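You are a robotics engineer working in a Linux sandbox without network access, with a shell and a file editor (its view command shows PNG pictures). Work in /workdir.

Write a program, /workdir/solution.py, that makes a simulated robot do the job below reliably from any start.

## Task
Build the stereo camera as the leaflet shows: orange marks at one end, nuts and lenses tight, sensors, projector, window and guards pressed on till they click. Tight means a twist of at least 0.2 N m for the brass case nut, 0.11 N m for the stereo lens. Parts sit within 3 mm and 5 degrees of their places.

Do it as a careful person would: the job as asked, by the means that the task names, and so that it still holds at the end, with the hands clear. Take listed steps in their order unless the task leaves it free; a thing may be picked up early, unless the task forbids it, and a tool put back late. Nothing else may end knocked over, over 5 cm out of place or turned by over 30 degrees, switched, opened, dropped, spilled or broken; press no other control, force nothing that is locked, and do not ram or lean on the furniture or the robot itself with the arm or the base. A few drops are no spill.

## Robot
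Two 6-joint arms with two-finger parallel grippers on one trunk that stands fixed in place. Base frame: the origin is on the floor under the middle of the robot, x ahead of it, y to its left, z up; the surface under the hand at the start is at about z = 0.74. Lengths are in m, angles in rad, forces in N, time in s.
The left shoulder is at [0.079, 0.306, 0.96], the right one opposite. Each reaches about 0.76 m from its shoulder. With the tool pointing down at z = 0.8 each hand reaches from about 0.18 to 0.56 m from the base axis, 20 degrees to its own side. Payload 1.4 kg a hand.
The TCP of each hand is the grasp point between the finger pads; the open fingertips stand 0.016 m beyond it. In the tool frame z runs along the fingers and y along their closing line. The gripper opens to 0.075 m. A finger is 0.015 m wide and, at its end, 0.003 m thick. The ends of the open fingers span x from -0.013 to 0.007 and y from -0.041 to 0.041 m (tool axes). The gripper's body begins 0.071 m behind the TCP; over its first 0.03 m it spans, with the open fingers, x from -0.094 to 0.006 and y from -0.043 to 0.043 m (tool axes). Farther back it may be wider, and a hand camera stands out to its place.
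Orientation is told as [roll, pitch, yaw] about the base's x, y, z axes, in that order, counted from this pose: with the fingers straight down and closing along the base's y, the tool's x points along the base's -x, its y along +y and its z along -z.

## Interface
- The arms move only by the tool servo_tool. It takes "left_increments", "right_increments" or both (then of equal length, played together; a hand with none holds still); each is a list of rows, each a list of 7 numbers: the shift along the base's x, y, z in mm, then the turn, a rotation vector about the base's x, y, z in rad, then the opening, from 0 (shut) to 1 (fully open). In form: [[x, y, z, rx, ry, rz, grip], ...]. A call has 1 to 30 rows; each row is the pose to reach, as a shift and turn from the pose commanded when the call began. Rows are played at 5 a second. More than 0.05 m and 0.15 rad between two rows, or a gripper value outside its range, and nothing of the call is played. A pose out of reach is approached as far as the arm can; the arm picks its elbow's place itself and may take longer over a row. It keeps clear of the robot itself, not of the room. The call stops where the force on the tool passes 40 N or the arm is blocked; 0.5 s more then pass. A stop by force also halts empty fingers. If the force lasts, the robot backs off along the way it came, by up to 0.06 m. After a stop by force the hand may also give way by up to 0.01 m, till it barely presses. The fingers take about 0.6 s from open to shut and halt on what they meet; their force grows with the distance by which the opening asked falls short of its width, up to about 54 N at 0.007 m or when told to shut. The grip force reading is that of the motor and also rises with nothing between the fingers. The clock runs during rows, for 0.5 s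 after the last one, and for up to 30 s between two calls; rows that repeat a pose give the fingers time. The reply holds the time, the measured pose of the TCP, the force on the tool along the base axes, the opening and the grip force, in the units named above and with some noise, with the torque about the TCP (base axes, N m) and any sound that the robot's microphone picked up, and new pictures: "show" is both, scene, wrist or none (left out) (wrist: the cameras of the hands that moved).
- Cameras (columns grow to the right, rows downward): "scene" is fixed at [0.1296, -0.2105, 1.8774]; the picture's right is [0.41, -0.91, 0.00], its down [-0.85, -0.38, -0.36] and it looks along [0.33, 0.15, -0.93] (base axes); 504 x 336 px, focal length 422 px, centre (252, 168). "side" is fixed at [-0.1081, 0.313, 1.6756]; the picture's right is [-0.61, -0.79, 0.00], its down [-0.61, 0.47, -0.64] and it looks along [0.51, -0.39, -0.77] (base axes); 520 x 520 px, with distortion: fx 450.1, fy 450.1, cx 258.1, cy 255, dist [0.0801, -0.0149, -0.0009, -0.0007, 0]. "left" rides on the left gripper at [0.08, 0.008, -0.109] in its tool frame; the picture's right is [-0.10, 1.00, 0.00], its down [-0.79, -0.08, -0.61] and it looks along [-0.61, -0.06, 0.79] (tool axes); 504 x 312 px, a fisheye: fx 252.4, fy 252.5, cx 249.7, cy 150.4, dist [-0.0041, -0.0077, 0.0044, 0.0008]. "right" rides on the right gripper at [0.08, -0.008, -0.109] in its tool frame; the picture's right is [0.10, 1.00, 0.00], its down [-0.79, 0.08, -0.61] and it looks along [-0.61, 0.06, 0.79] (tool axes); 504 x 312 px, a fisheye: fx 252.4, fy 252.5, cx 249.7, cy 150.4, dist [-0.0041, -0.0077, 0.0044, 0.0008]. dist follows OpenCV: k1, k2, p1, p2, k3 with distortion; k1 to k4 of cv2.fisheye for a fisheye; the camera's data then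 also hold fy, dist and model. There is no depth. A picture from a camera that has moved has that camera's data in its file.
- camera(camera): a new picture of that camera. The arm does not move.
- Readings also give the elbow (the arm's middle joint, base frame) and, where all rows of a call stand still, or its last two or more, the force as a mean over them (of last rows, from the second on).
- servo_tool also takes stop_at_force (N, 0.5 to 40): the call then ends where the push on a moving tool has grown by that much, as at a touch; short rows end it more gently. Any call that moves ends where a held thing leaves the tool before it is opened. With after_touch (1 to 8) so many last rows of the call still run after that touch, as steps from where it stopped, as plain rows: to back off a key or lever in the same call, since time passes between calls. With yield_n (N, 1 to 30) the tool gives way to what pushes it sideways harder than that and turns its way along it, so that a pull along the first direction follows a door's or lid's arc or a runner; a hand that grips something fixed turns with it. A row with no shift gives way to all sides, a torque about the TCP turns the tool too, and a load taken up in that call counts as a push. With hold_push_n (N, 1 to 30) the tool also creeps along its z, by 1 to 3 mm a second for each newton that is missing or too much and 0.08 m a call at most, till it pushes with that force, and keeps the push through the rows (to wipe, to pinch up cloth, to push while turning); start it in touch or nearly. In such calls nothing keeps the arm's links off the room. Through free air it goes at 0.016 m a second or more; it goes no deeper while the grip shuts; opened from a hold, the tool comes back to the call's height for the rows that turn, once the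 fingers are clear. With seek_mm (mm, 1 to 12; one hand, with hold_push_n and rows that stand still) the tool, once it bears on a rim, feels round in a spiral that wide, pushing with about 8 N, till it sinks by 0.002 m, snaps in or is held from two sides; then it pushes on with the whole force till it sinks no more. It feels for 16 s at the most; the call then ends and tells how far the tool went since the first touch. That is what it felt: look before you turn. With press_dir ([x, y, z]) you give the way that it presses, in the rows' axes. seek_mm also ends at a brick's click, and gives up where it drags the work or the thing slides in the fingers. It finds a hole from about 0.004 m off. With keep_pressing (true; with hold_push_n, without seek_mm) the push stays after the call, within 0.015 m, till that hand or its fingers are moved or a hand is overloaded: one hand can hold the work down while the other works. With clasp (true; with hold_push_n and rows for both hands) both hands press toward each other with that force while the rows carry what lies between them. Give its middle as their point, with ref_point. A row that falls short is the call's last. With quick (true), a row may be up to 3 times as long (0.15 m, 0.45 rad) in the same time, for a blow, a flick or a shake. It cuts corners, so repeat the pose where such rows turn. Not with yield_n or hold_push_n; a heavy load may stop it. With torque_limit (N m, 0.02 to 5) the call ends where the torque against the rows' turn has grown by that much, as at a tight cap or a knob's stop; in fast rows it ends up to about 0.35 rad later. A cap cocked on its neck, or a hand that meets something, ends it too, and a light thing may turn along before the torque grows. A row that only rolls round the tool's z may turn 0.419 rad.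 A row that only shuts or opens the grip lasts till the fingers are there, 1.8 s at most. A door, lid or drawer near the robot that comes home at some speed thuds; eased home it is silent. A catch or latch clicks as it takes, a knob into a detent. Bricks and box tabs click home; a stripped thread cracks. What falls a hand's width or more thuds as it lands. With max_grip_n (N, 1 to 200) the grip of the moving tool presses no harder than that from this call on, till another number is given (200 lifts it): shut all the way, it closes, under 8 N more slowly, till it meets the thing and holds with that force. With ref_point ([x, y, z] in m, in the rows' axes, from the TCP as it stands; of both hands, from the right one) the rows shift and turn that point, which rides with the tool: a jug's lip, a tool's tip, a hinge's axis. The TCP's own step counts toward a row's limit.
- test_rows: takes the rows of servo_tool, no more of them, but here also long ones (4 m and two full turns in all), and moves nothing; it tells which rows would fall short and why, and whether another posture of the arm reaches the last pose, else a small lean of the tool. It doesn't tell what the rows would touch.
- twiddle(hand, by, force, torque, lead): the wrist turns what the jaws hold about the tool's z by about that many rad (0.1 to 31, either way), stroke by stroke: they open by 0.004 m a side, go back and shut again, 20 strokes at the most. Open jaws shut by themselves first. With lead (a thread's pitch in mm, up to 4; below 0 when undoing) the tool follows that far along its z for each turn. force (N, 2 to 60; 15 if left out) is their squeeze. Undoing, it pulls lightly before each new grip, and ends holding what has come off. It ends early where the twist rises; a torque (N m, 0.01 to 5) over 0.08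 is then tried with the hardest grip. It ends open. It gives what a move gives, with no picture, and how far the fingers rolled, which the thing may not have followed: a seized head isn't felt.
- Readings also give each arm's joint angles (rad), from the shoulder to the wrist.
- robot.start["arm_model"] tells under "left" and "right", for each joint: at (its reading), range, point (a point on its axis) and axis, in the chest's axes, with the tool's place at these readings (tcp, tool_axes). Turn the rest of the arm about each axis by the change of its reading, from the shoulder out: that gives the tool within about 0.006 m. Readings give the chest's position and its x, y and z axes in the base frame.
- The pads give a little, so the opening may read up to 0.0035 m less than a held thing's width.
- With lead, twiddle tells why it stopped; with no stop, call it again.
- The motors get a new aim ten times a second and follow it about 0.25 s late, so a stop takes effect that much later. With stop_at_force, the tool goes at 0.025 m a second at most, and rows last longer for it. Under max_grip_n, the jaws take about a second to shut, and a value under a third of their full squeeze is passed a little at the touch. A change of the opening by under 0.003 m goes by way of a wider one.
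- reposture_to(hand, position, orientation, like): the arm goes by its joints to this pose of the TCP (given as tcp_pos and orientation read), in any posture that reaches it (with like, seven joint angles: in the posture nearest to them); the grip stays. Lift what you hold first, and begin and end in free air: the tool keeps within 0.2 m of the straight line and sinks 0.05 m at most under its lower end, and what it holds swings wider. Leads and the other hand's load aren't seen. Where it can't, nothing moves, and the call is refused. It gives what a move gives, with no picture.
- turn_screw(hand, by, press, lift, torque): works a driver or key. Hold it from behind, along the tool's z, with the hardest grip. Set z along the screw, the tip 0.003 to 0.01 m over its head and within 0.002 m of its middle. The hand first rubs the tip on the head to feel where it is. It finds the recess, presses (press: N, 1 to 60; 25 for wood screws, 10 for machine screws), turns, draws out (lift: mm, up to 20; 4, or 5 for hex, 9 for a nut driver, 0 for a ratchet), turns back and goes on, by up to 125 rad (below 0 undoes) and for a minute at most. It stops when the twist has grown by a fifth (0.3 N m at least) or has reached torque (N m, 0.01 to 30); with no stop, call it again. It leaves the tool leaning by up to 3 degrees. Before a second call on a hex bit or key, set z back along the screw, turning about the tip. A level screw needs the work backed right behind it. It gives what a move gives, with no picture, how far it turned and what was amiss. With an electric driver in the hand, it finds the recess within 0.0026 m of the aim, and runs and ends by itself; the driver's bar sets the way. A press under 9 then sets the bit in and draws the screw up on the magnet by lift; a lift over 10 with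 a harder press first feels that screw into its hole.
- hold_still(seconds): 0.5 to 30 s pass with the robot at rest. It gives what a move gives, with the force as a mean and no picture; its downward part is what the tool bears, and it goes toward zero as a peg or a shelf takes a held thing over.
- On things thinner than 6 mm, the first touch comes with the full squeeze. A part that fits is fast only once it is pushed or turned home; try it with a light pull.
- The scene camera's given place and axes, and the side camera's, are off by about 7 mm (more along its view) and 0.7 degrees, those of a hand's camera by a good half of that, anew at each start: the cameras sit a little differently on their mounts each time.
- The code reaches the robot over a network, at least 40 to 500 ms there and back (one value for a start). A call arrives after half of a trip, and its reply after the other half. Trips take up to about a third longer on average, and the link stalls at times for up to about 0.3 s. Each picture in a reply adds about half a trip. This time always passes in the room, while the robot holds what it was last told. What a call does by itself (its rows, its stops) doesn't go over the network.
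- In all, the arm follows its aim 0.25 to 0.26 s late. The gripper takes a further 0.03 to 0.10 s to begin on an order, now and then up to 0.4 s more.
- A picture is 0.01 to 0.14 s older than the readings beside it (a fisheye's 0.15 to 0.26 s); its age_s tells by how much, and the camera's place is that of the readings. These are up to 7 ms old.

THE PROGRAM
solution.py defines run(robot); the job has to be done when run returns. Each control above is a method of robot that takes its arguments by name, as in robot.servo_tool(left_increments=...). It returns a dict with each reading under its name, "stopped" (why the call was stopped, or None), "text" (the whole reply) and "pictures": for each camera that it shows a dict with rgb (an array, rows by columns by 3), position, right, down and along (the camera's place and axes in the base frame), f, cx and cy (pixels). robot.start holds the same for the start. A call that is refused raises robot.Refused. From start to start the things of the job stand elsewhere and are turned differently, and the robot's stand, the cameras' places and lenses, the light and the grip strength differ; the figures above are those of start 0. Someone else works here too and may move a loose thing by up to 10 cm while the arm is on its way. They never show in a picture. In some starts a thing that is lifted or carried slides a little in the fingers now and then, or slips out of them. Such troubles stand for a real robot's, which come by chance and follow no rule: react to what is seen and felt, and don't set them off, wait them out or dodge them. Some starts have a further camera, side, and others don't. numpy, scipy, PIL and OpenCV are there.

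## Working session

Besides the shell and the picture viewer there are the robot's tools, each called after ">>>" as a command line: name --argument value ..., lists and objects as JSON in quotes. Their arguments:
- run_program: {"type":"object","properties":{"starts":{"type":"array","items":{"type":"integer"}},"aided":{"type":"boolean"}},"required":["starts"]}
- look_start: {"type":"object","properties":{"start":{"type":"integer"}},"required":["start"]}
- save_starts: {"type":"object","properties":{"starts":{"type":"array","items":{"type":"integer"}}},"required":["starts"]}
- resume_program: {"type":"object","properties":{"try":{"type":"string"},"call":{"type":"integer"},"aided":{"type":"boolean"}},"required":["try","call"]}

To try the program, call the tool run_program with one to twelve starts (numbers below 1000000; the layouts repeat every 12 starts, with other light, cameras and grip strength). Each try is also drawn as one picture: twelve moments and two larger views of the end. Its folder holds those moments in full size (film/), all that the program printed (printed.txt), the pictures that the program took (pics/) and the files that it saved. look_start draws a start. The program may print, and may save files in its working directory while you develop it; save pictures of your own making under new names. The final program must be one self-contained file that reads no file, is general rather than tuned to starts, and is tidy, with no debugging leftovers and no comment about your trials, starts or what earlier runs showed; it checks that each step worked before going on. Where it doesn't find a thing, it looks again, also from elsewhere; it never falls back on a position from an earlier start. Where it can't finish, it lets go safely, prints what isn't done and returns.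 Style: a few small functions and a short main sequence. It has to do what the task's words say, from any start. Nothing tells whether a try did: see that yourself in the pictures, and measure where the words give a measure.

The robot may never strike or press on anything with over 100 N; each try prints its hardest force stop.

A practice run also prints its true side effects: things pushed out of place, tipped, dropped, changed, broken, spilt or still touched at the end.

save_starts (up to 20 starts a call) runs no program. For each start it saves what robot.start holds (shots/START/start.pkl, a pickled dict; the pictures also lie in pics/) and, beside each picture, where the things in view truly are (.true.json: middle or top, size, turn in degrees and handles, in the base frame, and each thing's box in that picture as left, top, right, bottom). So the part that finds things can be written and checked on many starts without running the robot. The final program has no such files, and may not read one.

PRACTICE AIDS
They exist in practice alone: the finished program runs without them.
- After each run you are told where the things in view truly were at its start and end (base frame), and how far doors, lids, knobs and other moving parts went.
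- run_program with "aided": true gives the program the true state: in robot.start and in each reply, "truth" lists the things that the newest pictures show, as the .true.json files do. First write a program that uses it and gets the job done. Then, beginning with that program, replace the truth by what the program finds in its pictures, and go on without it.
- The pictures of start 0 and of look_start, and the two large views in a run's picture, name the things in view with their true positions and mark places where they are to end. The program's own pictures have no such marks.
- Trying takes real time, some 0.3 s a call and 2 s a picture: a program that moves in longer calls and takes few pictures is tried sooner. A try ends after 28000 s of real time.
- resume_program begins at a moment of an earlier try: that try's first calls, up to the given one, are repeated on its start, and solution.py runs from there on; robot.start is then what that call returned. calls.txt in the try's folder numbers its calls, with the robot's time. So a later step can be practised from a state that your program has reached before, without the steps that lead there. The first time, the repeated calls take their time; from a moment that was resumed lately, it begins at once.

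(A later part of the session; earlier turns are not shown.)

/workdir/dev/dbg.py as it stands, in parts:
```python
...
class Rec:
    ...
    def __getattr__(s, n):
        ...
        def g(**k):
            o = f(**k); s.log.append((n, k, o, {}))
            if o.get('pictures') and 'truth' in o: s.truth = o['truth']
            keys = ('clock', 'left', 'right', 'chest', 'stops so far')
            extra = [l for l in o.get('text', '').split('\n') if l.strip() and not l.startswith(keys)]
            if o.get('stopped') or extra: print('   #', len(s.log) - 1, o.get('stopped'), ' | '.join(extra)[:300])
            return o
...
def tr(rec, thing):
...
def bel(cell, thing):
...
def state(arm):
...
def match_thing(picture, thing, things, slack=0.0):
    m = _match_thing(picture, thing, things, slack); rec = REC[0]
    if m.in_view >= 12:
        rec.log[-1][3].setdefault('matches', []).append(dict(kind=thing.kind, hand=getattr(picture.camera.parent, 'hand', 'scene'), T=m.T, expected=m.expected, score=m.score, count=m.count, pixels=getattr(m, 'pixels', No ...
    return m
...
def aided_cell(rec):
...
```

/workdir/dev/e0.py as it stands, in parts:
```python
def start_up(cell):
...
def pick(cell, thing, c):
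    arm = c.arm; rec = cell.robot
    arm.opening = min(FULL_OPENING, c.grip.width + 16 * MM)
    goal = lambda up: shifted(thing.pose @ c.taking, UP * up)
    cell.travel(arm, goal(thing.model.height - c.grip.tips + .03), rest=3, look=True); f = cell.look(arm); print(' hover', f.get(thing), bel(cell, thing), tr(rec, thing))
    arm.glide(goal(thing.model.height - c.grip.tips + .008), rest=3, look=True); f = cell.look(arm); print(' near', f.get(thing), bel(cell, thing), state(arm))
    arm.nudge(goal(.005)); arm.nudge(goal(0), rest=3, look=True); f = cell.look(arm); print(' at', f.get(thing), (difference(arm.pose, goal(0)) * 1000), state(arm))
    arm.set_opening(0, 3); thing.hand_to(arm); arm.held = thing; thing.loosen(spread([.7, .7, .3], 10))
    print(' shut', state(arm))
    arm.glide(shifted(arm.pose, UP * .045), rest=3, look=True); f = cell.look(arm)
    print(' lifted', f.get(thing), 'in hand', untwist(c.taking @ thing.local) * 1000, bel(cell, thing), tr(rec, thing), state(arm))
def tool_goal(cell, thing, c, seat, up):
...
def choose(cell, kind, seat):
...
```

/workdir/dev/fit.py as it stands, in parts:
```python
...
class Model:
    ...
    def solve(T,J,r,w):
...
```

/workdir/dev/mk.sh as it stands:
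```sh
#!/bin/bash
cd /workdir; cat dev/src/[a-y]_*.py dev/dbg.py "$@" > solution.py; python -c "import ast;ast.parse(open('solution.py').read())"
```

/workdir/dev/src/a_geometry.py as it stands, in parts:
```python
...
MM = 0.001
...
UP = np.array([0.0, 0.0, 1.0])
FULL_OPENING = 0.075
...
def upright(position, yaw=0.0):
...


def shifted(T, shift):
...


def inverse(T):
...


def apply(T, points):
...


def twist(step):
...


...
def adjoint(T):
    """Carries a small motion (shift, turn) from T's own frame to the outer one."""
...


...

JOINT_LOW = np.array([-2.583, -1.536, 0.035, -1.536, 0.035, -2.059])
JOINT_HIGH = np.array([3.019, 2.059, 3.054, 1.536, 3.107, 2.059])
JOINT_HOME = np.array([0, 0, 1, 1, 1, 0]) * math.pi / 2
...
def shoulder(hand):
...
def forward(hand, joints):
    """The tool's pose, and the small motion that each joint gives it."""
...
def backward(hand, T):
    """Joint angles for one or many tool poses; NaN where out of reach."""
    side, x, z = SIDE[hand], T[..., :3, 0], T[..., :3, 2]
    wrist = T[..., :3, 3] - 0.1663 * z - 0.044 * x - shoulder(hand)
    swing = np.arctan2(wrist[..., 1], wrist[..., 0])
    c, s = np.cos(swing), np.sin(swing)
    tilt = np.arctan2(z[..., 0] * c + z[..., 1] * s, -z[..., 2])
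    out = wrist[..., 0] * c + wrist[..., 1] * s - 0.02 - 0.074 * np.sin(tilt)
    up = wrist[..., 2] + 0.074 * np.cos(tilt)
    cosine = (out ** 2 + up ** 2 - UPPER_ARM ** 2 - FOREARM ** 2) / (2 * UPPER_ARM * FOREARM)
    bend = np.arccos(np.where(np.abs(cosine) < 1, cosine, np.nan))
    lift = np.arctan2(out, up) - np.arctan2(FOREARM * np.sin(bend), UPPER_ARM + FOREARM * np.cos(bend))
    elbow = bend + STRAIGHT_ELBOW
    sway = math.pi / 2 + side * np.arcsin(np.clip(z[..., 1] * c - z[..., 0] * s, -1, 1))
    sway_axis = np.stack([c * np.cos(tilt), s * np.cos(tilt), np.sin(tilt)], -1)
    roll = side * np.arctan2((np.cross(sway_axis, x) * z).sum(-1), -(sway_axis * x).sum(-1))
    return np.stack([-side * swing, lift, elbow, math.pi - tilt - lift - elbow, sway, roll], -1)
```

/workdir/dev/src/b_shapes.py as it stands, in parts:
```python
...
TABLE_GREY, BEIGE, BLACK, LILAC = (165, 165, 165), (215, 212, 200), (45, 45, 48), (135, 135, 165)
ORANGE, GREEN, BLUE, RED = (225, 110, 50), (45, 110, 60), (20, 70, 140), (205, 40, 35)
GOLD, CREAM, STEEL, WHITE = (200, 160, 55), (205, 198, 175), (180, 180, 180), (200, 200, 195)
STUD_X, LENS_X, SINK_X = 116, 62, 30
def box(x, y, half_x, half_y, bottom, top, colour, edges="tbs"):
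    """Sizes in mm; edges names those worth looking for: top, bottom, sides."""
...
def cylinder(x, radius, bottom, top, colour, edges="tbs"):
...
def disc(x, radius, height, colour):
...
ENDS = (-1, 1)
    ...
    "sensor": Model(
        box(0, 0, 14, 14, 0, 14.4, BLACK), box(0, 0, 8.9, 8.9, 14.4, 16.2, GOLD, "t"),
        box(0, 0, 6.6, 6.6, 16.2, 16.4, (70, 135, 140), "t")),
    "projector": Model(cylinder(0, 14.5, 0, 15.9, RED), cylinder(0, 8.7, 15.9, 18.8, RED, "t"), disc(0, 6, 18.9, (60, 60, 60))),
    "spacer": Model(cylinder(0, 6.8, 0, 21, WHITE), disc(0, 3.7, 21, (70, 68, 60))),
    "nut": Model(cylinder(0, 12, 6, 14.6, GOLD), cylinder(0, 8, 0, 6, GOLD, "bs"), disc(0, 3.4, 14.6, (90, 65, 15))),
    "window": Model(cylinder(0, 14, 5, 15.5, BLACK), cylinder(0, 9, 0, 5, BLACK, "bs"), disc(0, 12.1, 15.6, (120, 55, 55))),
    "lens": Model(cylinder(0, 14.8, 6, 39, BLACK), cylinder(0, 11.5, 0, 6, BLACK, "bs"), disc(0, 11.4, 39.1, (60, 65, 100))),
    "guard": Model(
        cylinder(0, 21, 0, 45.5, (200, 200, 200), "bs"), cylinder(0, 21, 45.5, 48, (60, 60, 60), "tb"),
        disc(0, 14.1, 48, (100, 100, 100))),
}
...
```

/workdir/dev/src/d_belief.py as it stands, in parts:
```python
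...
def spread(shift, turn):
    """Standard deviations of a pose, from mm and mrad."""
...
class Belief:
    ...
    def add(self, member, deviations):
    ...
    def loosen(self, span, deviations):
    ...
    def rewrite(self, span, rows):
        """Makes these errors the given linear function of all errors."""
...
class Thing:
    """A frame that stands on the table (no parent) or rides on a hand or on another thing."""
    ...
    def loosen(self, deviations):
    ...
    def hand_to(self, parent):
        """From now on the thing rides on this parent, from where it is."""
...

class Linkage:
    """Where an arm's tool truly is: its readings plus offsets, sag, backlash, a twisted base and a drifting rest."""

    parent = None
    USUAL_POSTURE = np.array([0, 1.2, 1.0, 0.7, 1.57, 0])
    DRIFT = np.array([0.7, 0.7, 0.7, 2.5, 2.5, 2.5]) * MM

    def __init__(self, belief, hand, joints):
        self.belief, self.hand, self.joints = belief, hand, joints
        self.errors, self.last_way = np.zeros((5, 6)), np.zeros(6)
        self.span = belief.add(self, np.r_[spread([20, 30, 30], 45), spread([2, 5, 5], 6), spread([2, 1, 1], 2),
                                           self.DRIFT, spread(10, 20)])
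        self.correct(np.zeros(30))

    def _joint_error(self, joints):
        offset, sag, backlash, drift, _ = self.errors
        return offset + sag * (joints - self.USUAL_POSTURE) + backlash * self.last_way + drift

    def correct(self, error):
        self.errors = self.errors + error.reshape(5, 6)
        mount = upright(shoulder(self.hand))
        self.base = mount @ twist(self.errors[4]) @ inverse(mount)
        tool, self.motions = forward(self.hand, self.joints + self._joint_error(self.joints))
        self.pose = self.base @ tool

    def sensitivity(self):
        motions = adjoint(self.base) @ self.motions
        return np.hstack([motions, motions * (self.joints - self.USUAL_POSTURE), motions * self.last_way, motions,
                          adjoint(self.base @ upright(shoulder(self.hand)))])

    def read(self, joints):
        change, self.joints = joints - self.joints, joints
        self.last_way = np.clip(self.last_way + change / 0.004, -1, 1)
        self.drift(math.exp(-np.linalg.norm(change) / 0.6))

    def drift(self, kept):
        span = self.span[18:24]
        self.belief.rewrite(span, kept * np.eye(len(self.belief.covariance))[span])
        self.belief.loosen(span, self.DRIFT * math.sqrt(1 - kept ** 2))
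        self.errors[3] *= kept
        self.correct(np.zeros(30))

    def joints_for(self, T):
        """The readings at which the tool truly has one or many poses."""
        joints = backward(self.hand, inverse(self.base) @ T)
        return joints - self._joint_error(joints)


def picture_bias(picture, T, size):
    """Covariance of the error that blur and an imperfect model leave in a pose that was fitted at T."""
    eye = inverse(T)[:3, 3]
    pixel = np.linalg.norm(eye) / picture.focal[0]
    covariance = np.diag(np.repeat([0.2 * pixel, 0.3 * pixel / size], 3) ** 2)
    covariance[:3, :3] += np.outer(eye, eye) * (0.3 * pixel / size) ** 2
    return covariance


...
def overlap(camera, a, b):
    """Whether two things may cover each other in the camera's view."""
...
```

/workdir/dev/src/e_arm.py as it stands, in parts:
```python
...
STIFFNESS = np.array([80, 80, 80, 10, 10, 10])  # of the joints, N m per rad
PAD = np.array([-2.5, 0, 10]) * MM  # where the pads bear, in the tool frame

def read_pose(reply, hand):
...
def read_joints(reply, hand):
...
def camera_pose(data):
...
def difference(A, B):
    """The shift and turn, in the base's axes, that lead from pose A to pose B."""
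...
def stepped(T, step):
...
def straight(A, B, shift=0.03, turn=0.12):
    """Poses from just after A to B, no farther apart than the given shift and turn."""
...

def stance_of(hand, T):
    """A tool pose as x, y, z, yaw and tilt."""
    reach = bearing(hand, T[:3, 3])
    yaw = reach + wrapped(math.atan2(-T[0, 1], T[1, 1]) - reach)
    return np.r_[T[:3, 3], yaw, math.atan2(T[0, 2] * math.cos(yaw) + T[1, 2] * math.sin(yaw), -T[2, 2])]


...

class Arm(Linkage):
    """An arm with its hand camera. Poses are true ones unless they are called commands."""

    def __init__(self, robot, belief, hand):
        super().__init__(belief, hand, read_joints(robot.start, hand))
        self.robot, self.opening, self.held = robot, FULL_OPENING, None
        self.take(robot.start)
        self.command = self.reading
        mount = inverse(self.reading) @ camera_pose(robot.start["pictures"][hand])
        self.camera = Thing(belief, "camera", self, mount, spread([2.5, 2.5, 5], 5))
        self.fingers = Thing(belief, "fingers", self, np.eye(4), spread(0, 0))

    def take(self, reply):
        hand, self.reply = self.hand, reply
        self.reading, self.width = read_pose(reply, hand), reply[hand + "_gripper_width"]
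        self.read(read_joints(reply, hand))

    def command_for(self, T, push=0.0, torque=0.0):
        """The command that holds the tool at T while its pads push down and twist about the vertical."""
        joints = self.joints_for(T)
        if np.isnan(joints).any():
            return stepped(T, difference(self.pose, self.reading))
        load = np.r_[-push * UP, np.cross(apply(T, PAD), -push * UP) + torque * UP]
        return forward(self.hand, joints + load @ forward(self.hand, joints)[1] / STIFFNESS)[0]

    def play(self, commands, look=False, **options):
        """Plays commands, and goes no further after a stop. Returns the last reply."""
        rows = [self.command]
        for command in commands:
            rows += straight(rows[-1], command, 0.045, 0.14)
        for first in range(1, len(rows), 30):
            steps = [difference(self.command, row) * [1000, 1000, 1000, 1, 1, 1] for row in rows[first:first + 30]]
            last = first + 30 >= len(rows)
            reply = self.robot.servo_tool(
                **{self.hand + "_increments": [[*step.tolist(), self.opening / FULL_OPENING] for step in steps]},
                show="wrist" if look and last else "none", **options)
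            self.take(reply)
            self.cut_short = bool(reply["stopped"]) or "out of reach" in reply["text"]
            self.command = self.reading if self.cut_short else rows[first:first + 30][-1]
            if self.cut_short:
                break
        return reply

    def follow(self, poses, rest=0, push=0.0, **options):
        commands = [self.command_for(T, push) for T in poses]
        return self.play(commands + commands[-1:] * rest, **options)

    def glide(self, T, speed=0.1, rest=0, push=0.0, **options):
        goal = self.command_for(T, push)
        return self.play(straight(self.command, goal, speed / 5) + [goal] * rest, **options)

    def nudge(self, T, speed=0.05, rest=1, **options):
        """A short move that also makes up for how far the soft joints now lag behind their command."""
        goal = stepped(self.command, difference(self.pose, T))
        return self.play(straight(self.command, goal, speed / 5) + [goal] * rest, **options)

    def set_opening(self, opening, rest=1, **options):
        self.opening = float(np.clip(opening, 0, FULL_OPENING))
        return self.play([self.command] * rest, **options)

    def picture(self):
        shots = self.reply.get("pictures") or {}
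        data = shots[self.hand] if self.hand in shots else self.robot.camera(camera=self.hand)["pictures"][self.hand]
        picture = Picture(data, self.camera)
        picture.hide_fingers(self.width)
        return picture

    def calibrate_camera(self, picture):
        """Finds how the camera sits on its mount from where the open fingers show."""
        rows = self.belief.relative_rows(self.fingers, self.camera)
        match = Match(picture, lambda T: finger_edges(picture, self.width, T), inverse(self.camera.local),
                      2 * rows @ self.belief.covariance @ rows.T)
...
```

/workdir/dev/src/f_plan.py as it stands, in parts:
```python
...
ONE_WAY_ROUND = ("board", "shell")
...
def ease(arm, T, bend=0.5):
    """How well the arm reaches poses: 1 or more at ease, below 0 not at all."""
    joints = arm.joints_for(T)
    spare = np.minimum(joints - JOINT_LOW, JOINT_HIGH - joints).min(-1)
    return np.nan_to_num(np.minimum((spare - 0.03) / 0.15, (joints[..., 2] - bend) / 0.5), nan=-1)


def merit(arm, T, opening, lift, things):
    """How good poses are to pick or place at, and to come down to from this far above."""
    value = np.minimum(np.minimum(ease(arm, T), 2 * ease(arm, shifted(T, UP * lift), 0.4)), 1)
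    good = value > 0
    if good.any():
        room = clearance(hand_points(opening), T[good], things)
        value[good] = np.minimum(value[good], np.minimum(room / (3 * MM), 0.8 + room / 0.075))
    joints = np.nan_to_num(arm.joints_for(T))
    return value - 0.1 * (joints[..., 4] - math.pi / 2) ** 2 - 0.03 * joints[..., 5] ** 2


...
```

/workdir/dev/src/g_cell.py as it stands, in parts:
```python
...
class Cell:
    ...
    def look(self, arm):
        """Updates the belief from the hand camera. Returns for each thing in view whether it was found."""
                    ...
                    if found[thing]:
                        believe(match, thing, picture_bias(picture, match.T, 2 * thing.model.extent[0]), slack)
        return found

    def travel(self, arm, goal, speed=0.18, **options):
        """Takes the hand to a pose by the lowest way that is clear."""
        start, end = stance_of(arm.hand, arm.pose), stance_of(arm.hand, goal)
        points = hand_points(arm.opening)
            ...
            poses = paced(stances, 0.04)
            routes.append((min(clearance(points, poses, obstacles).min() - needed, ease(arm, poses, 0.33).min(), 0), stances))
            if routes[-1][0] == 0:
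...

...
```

```bash
cd /workdir; python - <<'E'
def sub(f,pairs):
    s=open(f).read()
    for a,b in pairs:
        assert a in s,(f,a)
        s=s.replace(a,b)
    open(f,'w').write(s)
open('dev/sub.py','w').write('''def sub(f,pairs):
    f=f if '/' in f else '/workdir/dev/src/'+f
    s=open(f).read()
    for a,b in pairs:
        assert s.count(a)>=1,(f,a)
        s=s.replace(a,b)
    open(f,'w').write(s)
''')
sub('dev/src/b_shapes.py',[
('cylinder(0, 12, 6, 14.6, GOLD), cylinder(0, 8, 0, 6, GOLD, "bs"), disc(0, 3.4, 14.6,','cylinder(0, 11.8, 5.3, 14.7, GOLD), cylinder(0, 8.3, 0, 5.3, GOLD, "bs"), disc(0, 3.2, 14.7,'),
('cylinder(0, 6.8, 0, 21, WHITE), disc(0, 3.7, 21,','cylinder(0, 6.9, 0, 20.9, WHITE), disc(0, 3.6, 20.9,'),
('cylinder(0, 14, 5, 15.5, BLACK), cylinder(0, 9, 0, 5, BLACK, "bs"), disc(0, 12.1, 15.6,','cylinder(0, 14, 4.8, 16, BLACK), cylinder(0, 8.8, 0, 4.8, BLACK, "bs"), disc(0, 12.1, 16,'),
('cylinder(0, 14.8, 6, 39, BLACK), cylinder(0, 11.5, 0, 6, BLACK, "bs"), disc(0, 11.4, 39.1,','cylinder(0, 14.8, 5.7, 39, BLACK), cylinder(0, 11.5, 0, 5.7, (110, 110, 110), "bs"), disc(0, 11.3, 39.3,'),
('cylinder(0, 21, 0, 45.5, (200, 200, 200), "bs"), cylinder(0, 21, 45.5, 48, (60, 60, 60), "tb"),\n        disc(0, 14.1, 48,','cylinder(0, 21, 0, 46, (200, 200, 200), "bs"), cylinder(0, 21, 46, 48.2, (55, 55, 55), "tb"),\n        disc(0, 14.5, 48.3,'),
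('cylinder(0, 14.5, 0, 15.9, RED), cylinder(0, 8.7, 15.9, 18.8, RED, "t"), disc(0, 6, 18.9,','cylinder(0, 14.3, 0, 16.1, RED), cylinder(0, 8.2, 16.1, 18.7, RED, "t"), disc(0, 5.9, 19.1,'),
('box(0, 0, 14, 14, 0, 14.4, BLACK), box(0, 0, 8.9, 8.9, 14.4, 16.2, GOLD, "t"),\n        box(0, 0, 6.6, 6.6, 16.2, 16.4,','box(0, 0, 13.8, 13.8, 0, 14.5, BLACK), box(0, 0, 8.9, 8.9, 14.5, 16.1, GOLD, "t"),\n        box(0, 0, 6.5, 6.5, 16.1, 16.2,')])
sub('dev/src/a_geometry.py',[
('"""Joint angles for one or many tool poses; NaN where out of reach."""','"""Joint angles for one or many tool poses; the elbow is straight where they lie too far."""'),
('np.arccos(np.where(np.abs(cosine) < 1, cosine, np.nan))','np.arccos(np.clip(cosine, -1, 1))'),
('JOINT_LOW = np.array([-2.583, -1.536, 0.035, -1.536, 0.035, -2.059])\nJOINT_HIGH = np.array([3.019, 2.059, 3.054, 1.536, 3.107, 2.059])','JOINT_LOW = np.array([-2.56, -1.51, 0.33, -1.51, 0.06, -2.03])\nJOINT_HIGH = np.array([3.0, 2.04, 3.03, 1.51, 3.08, 2.03])')])
sub('dev/src/f_plan.py',[
('''np.nan_to_num(np.minimum((spare - 0.03) / 0.15, (joints[..., 2] - bend) / 0.5), nan=-1)''','np.minimum(spare / 0.15, (joints[..., 2] - bend) / 0.5)'),
('''    spare = np.minimum(joints - JOINT_LOW, JOINT_HIGH - joints).min(-1)''','''    spare = np.minimum(joints - JOINT_LOW, JOINT_HIGH - joints).min(-1) - 0.005'''),
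('np.nan_to_num(arm.joints_for(T))','arm.joints_for(T)')])
sub('dev/src/g_cell.py',[('ease(arm, poses, 0.33)','ease(arm, poses, 0.35)'),
('''        start, end = stance_of(arm.hand, arm.pose)''','''        if arm.adrift:
            arm.find_command()
        start, end = stance_of(arm.hand, arm.pose)'''),
('''picture_bias(picture, match.T, 2 * thing.model.extent[0])''','''picture_bias(picture, match.T, thing.model.extent[0] * (0.7 if thing.parent is arm and thing.kind not in ONE_WAY_ROUND else 2))''')])
s=open('dev/src/d_belief.py').read();a=s.index('class Linkage');b=s.index('def picture_bias')
s=s[:a]+'''class Linkage:
    """Where an arm's tool truly is. Each joint has an offset, sag, backlash, give under load and a drifting rest,
    and the whole arm sits a little twisted on its shoulder."""

    parent = None
    USUAL_POSTURE = np.array([0, 1.2, 1.0, 0.7, 1.57, 0])
    DRIFT = np.array([0.7, 0.7, 0.7, 2.5, 2.5, 2.5]) * MM

    def __init__(self, belief, hand, joints):
        self.belief, self.hand, self.joints = belief, hand, joints
        self.errors, self.last_way, self.strain = np.zeros((6, 6)), np.zeros(6), np.zeros(6)
        self.errors[3] = -0.06
        self.span = belief.add(self, np.r_[spread([20, 30, 30], 45), spread([2, 5, 5], 6), spread([2, 1, 1], 2),
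                                           spread(40, 40), self.DRIFT, spread(10, 20)])
        self.correct(np.zeros(36))

    def _factors(self, joints, strain):
        return 1, joints - self.USUAL_POSTURE, self.last_way, strain, 1

    def _joint_error(self, joints, strain=0):
        return sum(error * factor for error, factor in zip(self.errors, self._factors(joints, strain)))

    def correct(self, error):
        self.errors = self.errors + error.reshape(6, 6)
        mount = upright(shoulder(self.hand))
        self.base = mount @ twist(self.errors[5]) @ inverse(mount)
        tool, self.motions = forward(self.hand, self.joints + self._joint_error(self.joints, self.strain))
        self.pose = self.base @ tool

    def sensitivity(self):
        motions = adjoint(self.base) @ self.motions
        return np.hstack([motions * factor for factor in self._factors(self.joints, self.strain)]
                         + [adjoint(self.base @ upright(shoulder(self.hand)))])

    def read(self, joints, strain):
        change, self.joints, self.strain = joints - self.joints, joints, strain
        self.last_way = np.clip(self.last_way + change / 0.004, -1, 1)
        kept, span = math.exp(-np.linalg.norm(change) / 0.6), self.span[24:30]
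        self.belief.rewrite(span, kept * np.eye(len(self.belief.covariance))[span])
        self.belief.loosen(span, self.DRIFT * math.sqrt(1 - kept ** 2))
        self.errors[4] *= kept
        self.correct(np.zeros(36))

    def joints_for(self, T):
        """The readings at which the tool truly has one or many poses."""
        joints = backward(self.hand, inverse(self.base) @ T)
        return joints - self._joint_error(joints)


'''+s[b:]
open('dev/src/d_belief.py','w').write(s)
s=open('dev/src/e_arm.py').read();a=s.index('class Arm(');b=s.index('    def set_opening')
s=s[:a]+'''class Arm(Linkage):
    """An arm with its hand camera. Poses are true ones unless they are called commands."""

    def __init__(self, robot, belief, hand):
        super().__init__(belief, hand, read_joints(robot.start, hand))
        self.robot, self.opening, self.held, self.adrift = robot, FULL_OPENING, None, False
        self.command = read_pose(robot.start, hand)
        self.take(robot.start)
        mount = inverse(self.reading) @ camera_pose(robot.start["pictures"][hand])
        self.camera = Thing(belief, "camera", self, mount, spread([2.5, 2.5, 5], 5))
        self.fingers = Thing(belief, "fingers", self, np.eye(4), spread(0, 0))

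    def take(self, reply):
        hand, self.reply = self.hand, reply
        self.reading, self.width = read_pose(reply, hand), reply[hand + "_gripper_width"]
        joints = read_joints(reply, hand)
        self.lag = backward(hand, self.command) - joints
        self.read(joints, self.lag - np.clip(self.lag, -FRICTION, FRICTION))

    def command_for(self, T, push=0.0, torque=0.0):
        """The command that holds the tool and its load at T, pushing down and twisting about the vertical."""
        joints, load = self.joints_for(T), downward(apply(T, PAD), push) + np.r_[0, 0, 0, torque * UP]
        if self.held:
            load -= downward((T @ self.held.local)[:3, 3], WEIGHTS.get(self.held.kind, 0.25))
        return forward(self.hand, joints + load @ forward(self.hand, joints)[1] / STIFFNESS)[0]

    def play(self, commands, look=False, **options):
        """Plays commands, kept within the joints' ranges, and goes no further after a stop."""
        rows = [self.command]
        for command in commands:
            command = forward(self.hand, np.clip(backward(self.hand, command), JOINT_LOW, JOINT_HIGH))[0]
            rows += straight(rows[-1], command, 0.045, 0.14)
        for first in range(1, len(rows), 30):
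            steps = [difference(self.command, row) * [1000, 1000, 1000, 1, 1, 1] for row in rows[first:first + 30]]
            reply = self.robot.servo_tool(
                **{self.hand + "_increments": [[*step.tolist(), self.opening / FULL_OPENING] for step in steps]},
                show="wrist" if look and first + 30 >= len(rows) else "none", **options)
            self.cut_short = bool(reply["stopped"]) or "out of reach" in reply["text"]
            self.command = read_pose(reply, self.hand) if self.cut_short else rows[first:first + 30][-1]
            self.take(reply)
            if self.cut_short:
                self.adrift = True
                break

    def find_command(self):
        """After a stop the command is known only roughly. Shaken free of friction, the arm shows where it is."""
        joints = backward(self.hand, self.command)
        self.play([forward(self.hand, joints + size * FRICTION)[0] for size in np.repeat([2, -1.5, 1, -0.5, 0], 2)])
        self.command, self.adrift = self.command_for(self.pose), False

    def follow(self, poses, rest=0, push=0.0, **options):
        commands = [self.command_for(T, push) for T in poses]
        self.play(commands + commands[-1:] * rest, **options)

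    def glide(self, T, speed=0.1, rest=0, push=0.0, **options):
        goal = self.command_for(T, push)
        self.play(straight(self.command, goal, speed / 5) + [goal] * rest, **options)

    def nudge(self, step, speed=0.05, rest=1, **options):
        """Changes the command by a step, so that how far the soft joints lag behind it doesn't matter."""
        goal = stepped(self.command, step)
        self.play(straight(self.command, goal, speed / 5) + [goal] * rest, **options)

'''+s[b:]
s=s.replace("        return self.play([self.command] * rest, **options)","        self.play([self.command] * rest, **options)")
s=s.replace('''PAD = np''','''FRICTION = np.array([3, 8, 8, 8, 5, 5]) * MM  # how far each joint may rest off its command, rad
WEIGHTS = {"shell": 2.5, "board": 0.5}
PAD = np''')
s=s.replace('''def stance_of(''','''def downward(point, force):
    """A downward force at a point, as force and moment about the base's origin."""
    return np.r_[-force * UP, np.cross(point, -force * UP)]


def stance_of(''')
open('dev/src/e_arm.py','w').write(s)
sub('dev/dbg.py',[("held=thing.parent is picture.camera.parent))","held=thing.parent is picture.camera.parent, mount=picture.camera.local, others=[(o.kind, inverse(o.pose) @ thing.pose) for o in things if o is not thing and overlap(picture.camera, thing, o)]))"),
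("if l.strip() and not l.startswith(keys)]","if l.strip() and (not l.startswith(keys) or 'reach' in l)]")])
sub('dev/e0.py',[("arm.nudge(goal(.005)); arm.nudge(goal(0), rest=3, look=True)","arm.nudge(difference(arm.pose, goal(.005))); arm.nudge(difference(arm.pose, goal(0)), rest=3, look=True)"),
("print(' hover', f.get(thing), bel(cell, thing), tr(rec, thing))","a = f.get(thing)"),("print(' near', f.get(thing), bel(cell, thing), state(arm))","b = f.get(thing)"),
("print(' at', f.get(thing), (difference(arm.pose, goal(0)) * 1000), state(arm))","print(' at', a, b, f.get(thing), (difference(arm.pose, goal(0)) * 1000))"),("    print(' shut', state(arm))\n","")])
E
cat > dev/e5.py <<'E'
def miss_of(arm, thing, T):
    ends = np.array([[e * STUD_X * MM * (thing.kind in ONE_WAY_ROUND), 0, 0] for e in ENDS])
    return (apply(T @ thing.local, ends) - apply(thing.pose, ends))
def turned(T, centre, angle): return upright(centre, angle) @ upright(-centre) @ T
def enter(cell, thing, c, seat, entry, gap=.004):
    arm = c.arm; rec = cell.robot; goal = lambda u: tool_goal(cell, thing, c, seat, u)
    height = lambda: (inverse(seat()) @ thing.pose)[2, 3]; inside = lambda: height() < entry - min(.002, entry * .45)
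    cell.travel(arm, goal(max(entry + .012, .03)), rest=3, look=True); f = cell.look(arm); print(' over', f.get(thing), bel(cell, thing), tr(rec, thing), state(arm))
    for attempt in range(6):
        if attempt: arm.glide(goal(entry + gap + .004))
        arm.glide(goal(entry + gap - .002), rest=3, look=True); cell.look(arm); ms = []
        for k in range(7):
            m = miss_of(arm, thing, goal(entry + gap)); ms.append(float(round(np.linalg.norm(m[:, :2], axis=1).max() * 1000, 1)))
            if ms[-1] < (.6 if thing.kind not in ONE_WAY_ROUND else 1): break
            d = difference(arm.pose, goal(entry + gap)) * [.7, .7, .1, .3, .3, .6]; d[:2] = .7 * m.mean(0)[:2]
            arm.nudge(d)
        h0 = height(); bias = difference(arm.command_for(goal(h0)), arm.command) * [1, 1, 0, 1, 1, 1]
        path = [stepped(arm.command_for(goal(h)), bias) for h in np.linspace(h0, entry - .001, 4)[1:]] + [stepped(arm.command_for(goal(entry - .001), F), bias) for F in (1, 2, 3, 3, 3, 3)]
        arm.play(path, look=True); f = cell.look(arm)
        print(' peck', ms, round((h0 - entry) * 1000, 1), '->', round((height() - entry) * 1000, 1), f.get(thing), bel(cell, thing), tr(rec, thing), state(arm))
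        if inside(): break
        if thing.kind == 'projector':
            base = c.leaving.copy(); way = 1 if attempt % 2 == 0 else -1
            for k in range(10):
                c.leaving = upright([0, 0, 0], way * .15) @ c.leaving; m = miss_of(arm, thing, goal(entry)); bias[:2] += .6 * m[0, :2]
                end = stepped(arm.command_for(goal(entry), 2.5), bias); arm.play(straight(arm.command, end, 1, .05) + [end] * 2, look=True); cell.look(arm)
                print('  sweep', (m[0] * 1000).round(1), bel(cell, thing), tr(rec, thing))
                if height() < entry - .0015: break
            if height() < entry - .0015: break
    return goal, height
def press(cell, thing, arm, goal, height, forces):
    h = max(height(), 0)
    for F in forces:
        arm.glide(goal(min(h, .003)), speed=.04, push=F, rest=3, look=True); b = bel(cell, thing); f = cell.look(arm); print(' press', F, b, f.get(thing), bel(cell, thing), tr(cell.robot, thing), state(arm))
        if 'snap' in arm.reply['text'] or 'click' in arm.reply['text']: break
    arm.glide(goal(max(height(), 0)), speed=.06, push=2, rest=1)
def let_go(cell, thing, c, parent):
    arm = c.arm; arm.held = None
    arm.glide(arm.pose, rest=1)
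    arm.set_opening(c.grip.width + 4 * MM, 2); thing.hand_to(parent); thing.loosen(spread(1, 15))
    arm.glide(shifted(arm.pose, UP * .045), rest=3, look=True); f = cell.look(arm); print(' left', f.get(thing), bel(cell, thing), tr(cell.robot, thing))
def do(cell, kind, parent, x, z, entry, forces, keep=False):
    seat = lambda: parent.pose @ upright([x * MM, 0, z * MM])
    c, t = choose(cell, kind, seat); pick(cell, t, c)
    if kind == 'projector': c.leaving = upright([0, 0, 0], -.3) @ c.leaving
    goal, height = enter(cell, t, c, seat, entry * MM)
    if entry > 16 and height() < entry * MM - .001: c.arm.glide(goal(.002), speed=.03)
    if entry > 16: height = lambda: 0
    press(cell, t, c.arm, goal, height, forces)
    if not keep: let_go(cell, t, c, parent)
    return t, c, seat
def twist_of(arm, centre):
    rate = np.linalg.solve(forward(arm.hand, arm.joints)[1], np.r_[np.cross(centre, UP), UP])
    return -(rate * STIFFNESS * arm.lag).sum(), np.abs(rate * STIFFNESS * FRICTION).sum()
def screw(cell, t, c, seat, strokes, limit):
    arm = c.arm; rec = cell.robot; centre = seat()[:3, 3]
    angles = np.radians(np.arange(-60, 61, 5)); T0 = arm.pose
    good = ease(arm, np.array([turned(T0, centre, a) for a in angles])) > .5; lo, hi = angles[good].min(), angles[good].max(); print(' range', np.degrees([lo, hi]))
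    a = 0; total = 0; zs = lambda: (inverse(seat()) @ t.pose)[2, 3]; z0 = zs(); stalls = 0
    for s in range(strokes):
        while a > lo + .01:
            b = max(lo, a - (.7 if zs() > .002 else .12)); z = zs() - z0
            arm.follow([shifted(turned(T0, centre, x), UP * z) for x in np.linspace(a, b, 8 if a - b > .3 else 3)[1:]], push=3, rest=3, look=True); total += a - b; a = b
            f = cell.look(arm); tq = twist_of(arm, centre)
            print(' turn', round(np.degrees(total)), f.get(t), bel(cell, t), tr(rec, t), 'tq %.2f fr %.2f' % tq, state(arm))
            if tq[0] > limit or 'crack' in arm.reply['text'] or arm.width < .01: print(' stalled'); return
        arm.glide(arm.pose, rest=1); arm.set_opening(c.grip.width + 7 * MM, 2); t.hand_to(cell.plate); t.loosen(spread(.5, 10)); z = zs() - z0
        arm.follow([shifted(turned(T0, centre, x), UP * z) for x in np.linspace(lo, hi, 20)[1:]], rest=3, look=True); a = hi; f = cell.look(arm)
        print(' back', f.get(t), bel(cell, t), tr(rec, t), 'tq %.2f fr %.2f' % twist_of(arm, centre)); arm.set_opening(0, 2); t.hand_to(arm); t.loosen(spread(1, 10))
def experiment(rec):
    cell = aided_cell(rec); start_up(cell); P = cell.plate; F = [5, 8, 12, 16, 20]
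    board = do(cell, 'board', P, 0, 17.3, 42.7, [2])[0]
    for x in (-62, 62): do(cell, 'sensor', board, x, 1.7, 5.6, F)
    do(cell, 'projector', board, 0, 1.7, 5.6, F)
    for x in (-116, 116): do(cell, 'spacer', P, x, 19.3, 40.7, [2])
    shell = do(cell, 'shell', P, 0, 14.3, 45.7, [2])[0]
    t, c, seat = do(cell, 'nut', P, -116, 44.8, 15.2, [3], keep=True)
    screw(cell, t, c, seat, 14, 1.2); let_go(cell, t, c, P)
E
dev/mk.sh dev/e0.py dev/e5.py
```

```text
(no output)
```

>>> run_program --starts '[1]' --aided true

```text
start 1: the program ran to its end; ended at 708 s after 352 calls; force stops 0; side effects: none; picture: runs/013_start1/film.png
truly, at the start (base frame, m): main circuit board middle [0.639, 0.336, 0.749], turned -90.0 degrees; white spacer middle [0.412, 0.359, 0.75], turned -33.0 degrees; white spacer middle [0.566, 0.374, 0.75], turned 35.0 degrees; camera shell middle [0.665, -0.266, 0.759], turned 174.0 degrees; image sensor middle [0.403, 0.229, 0.748], turned -143.0 degrees; image sensor middle [0.409, 0.42, 0.748], turned -122.0 degrees; pattern projector middle [0.515, 0.467, 0.75], turned -67.0 degrees; projector window middle [0.377, -0.128, 0.748], turned -16.0 degrees; brass case nut middle [0.458, 0.337, 0.747], turned -83.0 degrees; stereo lens middle [0.389, -0.204, 0.76], turned 120.0 degrees; lens guard middle [0.513, -0.18, 0.764], turned 81.0 degrees; brass case nut middle [0.342, 0.459, 0.747], turned -96.0 degrees; stereo lens middle [0.352, -0.378, 0.76], turned 114.0 degrees; lens guard middle [0.465, -0.35, 0.764], turned -87.0 degrees; camera back plate middle [0.525, 0.08, 0.773], turned -90.0 degrees
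truly, at the end (base frame, m): main circuit board middle [0.525, 0.08, 0.766], turned -90.0 degrees; white spacer middle [0.525, 0.196, 0.769], turned -50.0 degrees; white spacer middle [0.525, -0.036, 0.769], turned -11.0 degrees; camera shell middle [0.524, 0.079, 0.773], turned -90.0 degrees; image sensor middle [0.525, 0.142, 0.767], turned -90.0 degrees; image sensor middle [0.524, 0.018, 0.767], turned -180.0 degrees; pattern projector middle [0.525, 0.08, 0.768], turned -85.0 degrees; projector window middle [0.377, -0.128, 0.748], turned -16.0 degrees; brass case nut middle [0.525, 0.195, 0.793], turned 81.0 degrees; stereo lens middle [0.389, -0.204, 0.76], turned 120.0 degrees; lens guard middle [0.513, -0.18, 0.764], turned 81.0 degrees; brass case nut middle [0.342, 0.459, 0.747], turned -96.0 degrees; stereo lens middle [0.352, -0.378, 0.76], turned 114.0 degrees; lens guard middle [0.465, -0.35, 0.764], turned -87.0 degrees; camera back plate middle [0.525, 0.079, 0.773], turned -90.0 degrees; leaflet middle [0.825, 0.16, 0.873], turned -102.0 degrees
8 t0.2] T[-115 0 46 y-69 t0] tq 0.26 fr 0.46 #328 lag[ -8.4   4.5 -12.3  16.8  37.6  -6.2] F[-1.2 -0.4  2.1] Mz0.04 w22.8 g52
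 back True B[-115.4 -0.3 47.0 y-71.7 t0.4] T[-115 0 46 y-69 t0] tq -0.34 fr 0.45
 turn 1540 True B[-115.6 -0.2 46.6 y-111.4 t0.7] T[-116 0 46 y252 t0] tq 0.14 fr 0.23 #333 lag[-12.1   1.1 -12.7   7.3  49.8 -13.1] F[ 1.9 -0.4  5. ] Mz0.07 w22.4 g52
 turn 1547 True B[-115.7 0.1 46.5 y-118.2 t0.6] T[-116 0 46 y245 t0] tq 0.20 fr 0.19 #334 lag[-12.2   2.  -13.2   5.7  51.6 -15.1] F[1.  0.2 3.5] Mz0.07 w22.4 g52
 turn 1554 True B[-115.9 0.2 46.3 y-125.3 t0.6] T[-116 0 46 y238 t0] tq 0.13 fr 0.14 #335 lag[-12.2   2.2 -13.2   8.7  50.4 -10.8] F[-0.4  0.1  3.1] Mz0.06 w22.4 g52
 turn 1561 True B[-115.8 0.3 46.3 y-131.9 t0.8] T[-116 0 46 y231 t0] tq 0.20 fr 0.09 #336 lag[-12.3   2.6 -13.4   7.2  47.8 -14.9] F[ 0.7 -0.1  3.7] Mz0.08 w22.4 g52
 turn 1568 True B[-115.7 0.3 46.3 y-139.2 t0.6] T[-115 0 46 y224 t0] tq 0.12 fr 0.13 #337 lag[-12.3   3.  -13.4   9.9  51.   -9.5] F[1.  0.  4.4] Mz0.05 w22.4 g52
 turn 1574 True B[-115.7 0.4 46.5 y-146.1 t0.5] T[-115 0 46 y217 t0] tq 0.15 fr 0.18 #338 lag[-11.9   3.3 -13.6  13.5  54.2  -6.5] F[ 2.2 -0.5  3.1] Mz0.06 w22.4 g52
 turn 1581 True B[-115.5 0.3 46.3 y-153.0 t0.5] T[-116 0 46 y210 t0] tq 0.20 fr 0.22 #339 lag[-11.2   3.9 -13.   14.9  51.7  -6.1] F[-1.6  0.3  2.9] Mz0.07 w22.4 g52
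 turn 1588 True B[-115.4 0.5 46.2 y-159.4 t0.7] T[-115 0 46 y203 t0] tq 0.43 fr 0.26 #340 lag[-10.9   4.2 -12.8  15.9  53.7 -11. ] F[-1.6 -0.3  1.9] Mz0.06 w22.4 g52
 turn 1595 True B[-115.5 0.3 46.0 y-166.9 t0.6] T[-116 0 45 y196 t0] tq 0.10 fr 0.31 #341 lag[-10.7   4.4 -12.9  14.9  46.4  -1.7] F[-3.  -1.2  2.9] Mz0.06 w22.4 g52
 turn 1602 True B[-115.2 0.4 46.0 y-173.5 t0.7] T[-116 0 45 y189 t0] tq 0.38 fr 0.35 #342 lag[-10.    4.8 -13.   14.3  46.9  -7.8] F[-2.3 -0.4  3.1] Mz0.03 w22.4 g52
 turn 1609 True B[-115.0 0.4 45.8 y179.3 t0.5] T[-116 0 45 y182 t0] tq 0.14 fr 0.40 #343 lag[ -9.8   4.9 -12.7  16.5  43.   -1.6] F[-1.8 -1.2  3.6] Mz0.03 w22.2 g52
 turn 1616 True B[-114.8 0.5 45.7 y172.6 t0.5] T[-116 0 45 y175 t0] tq 0.34 fr 0.43 #344 lag[ -8.8   5.5 -12.7  18.9  41.6  -3.1] F[-3.5 -0.1  3.7] Mz0.06 w22.2 g52
 turn 1620 True B[-114.8 0.3 45.8 y168.5 t0.6] T[-116 0 45 y171 t0] tq 0.66 fr 0.46 #345 lag[ -8.5   5.2 -12.7  18.5  42.9  -7.7] F[-2.3 -0.3  2.9] Mz0.06 w22.2 g52
 back True B[-115.8 0.1 46.0 y167.0 t0.3] T[-116 0 45 y171 t0] tq -0.18 fr 0.43
 left True B[-116.3 0.7 45.3 y167.4 t0.6] T[-115 0 45 y171 t0]
```

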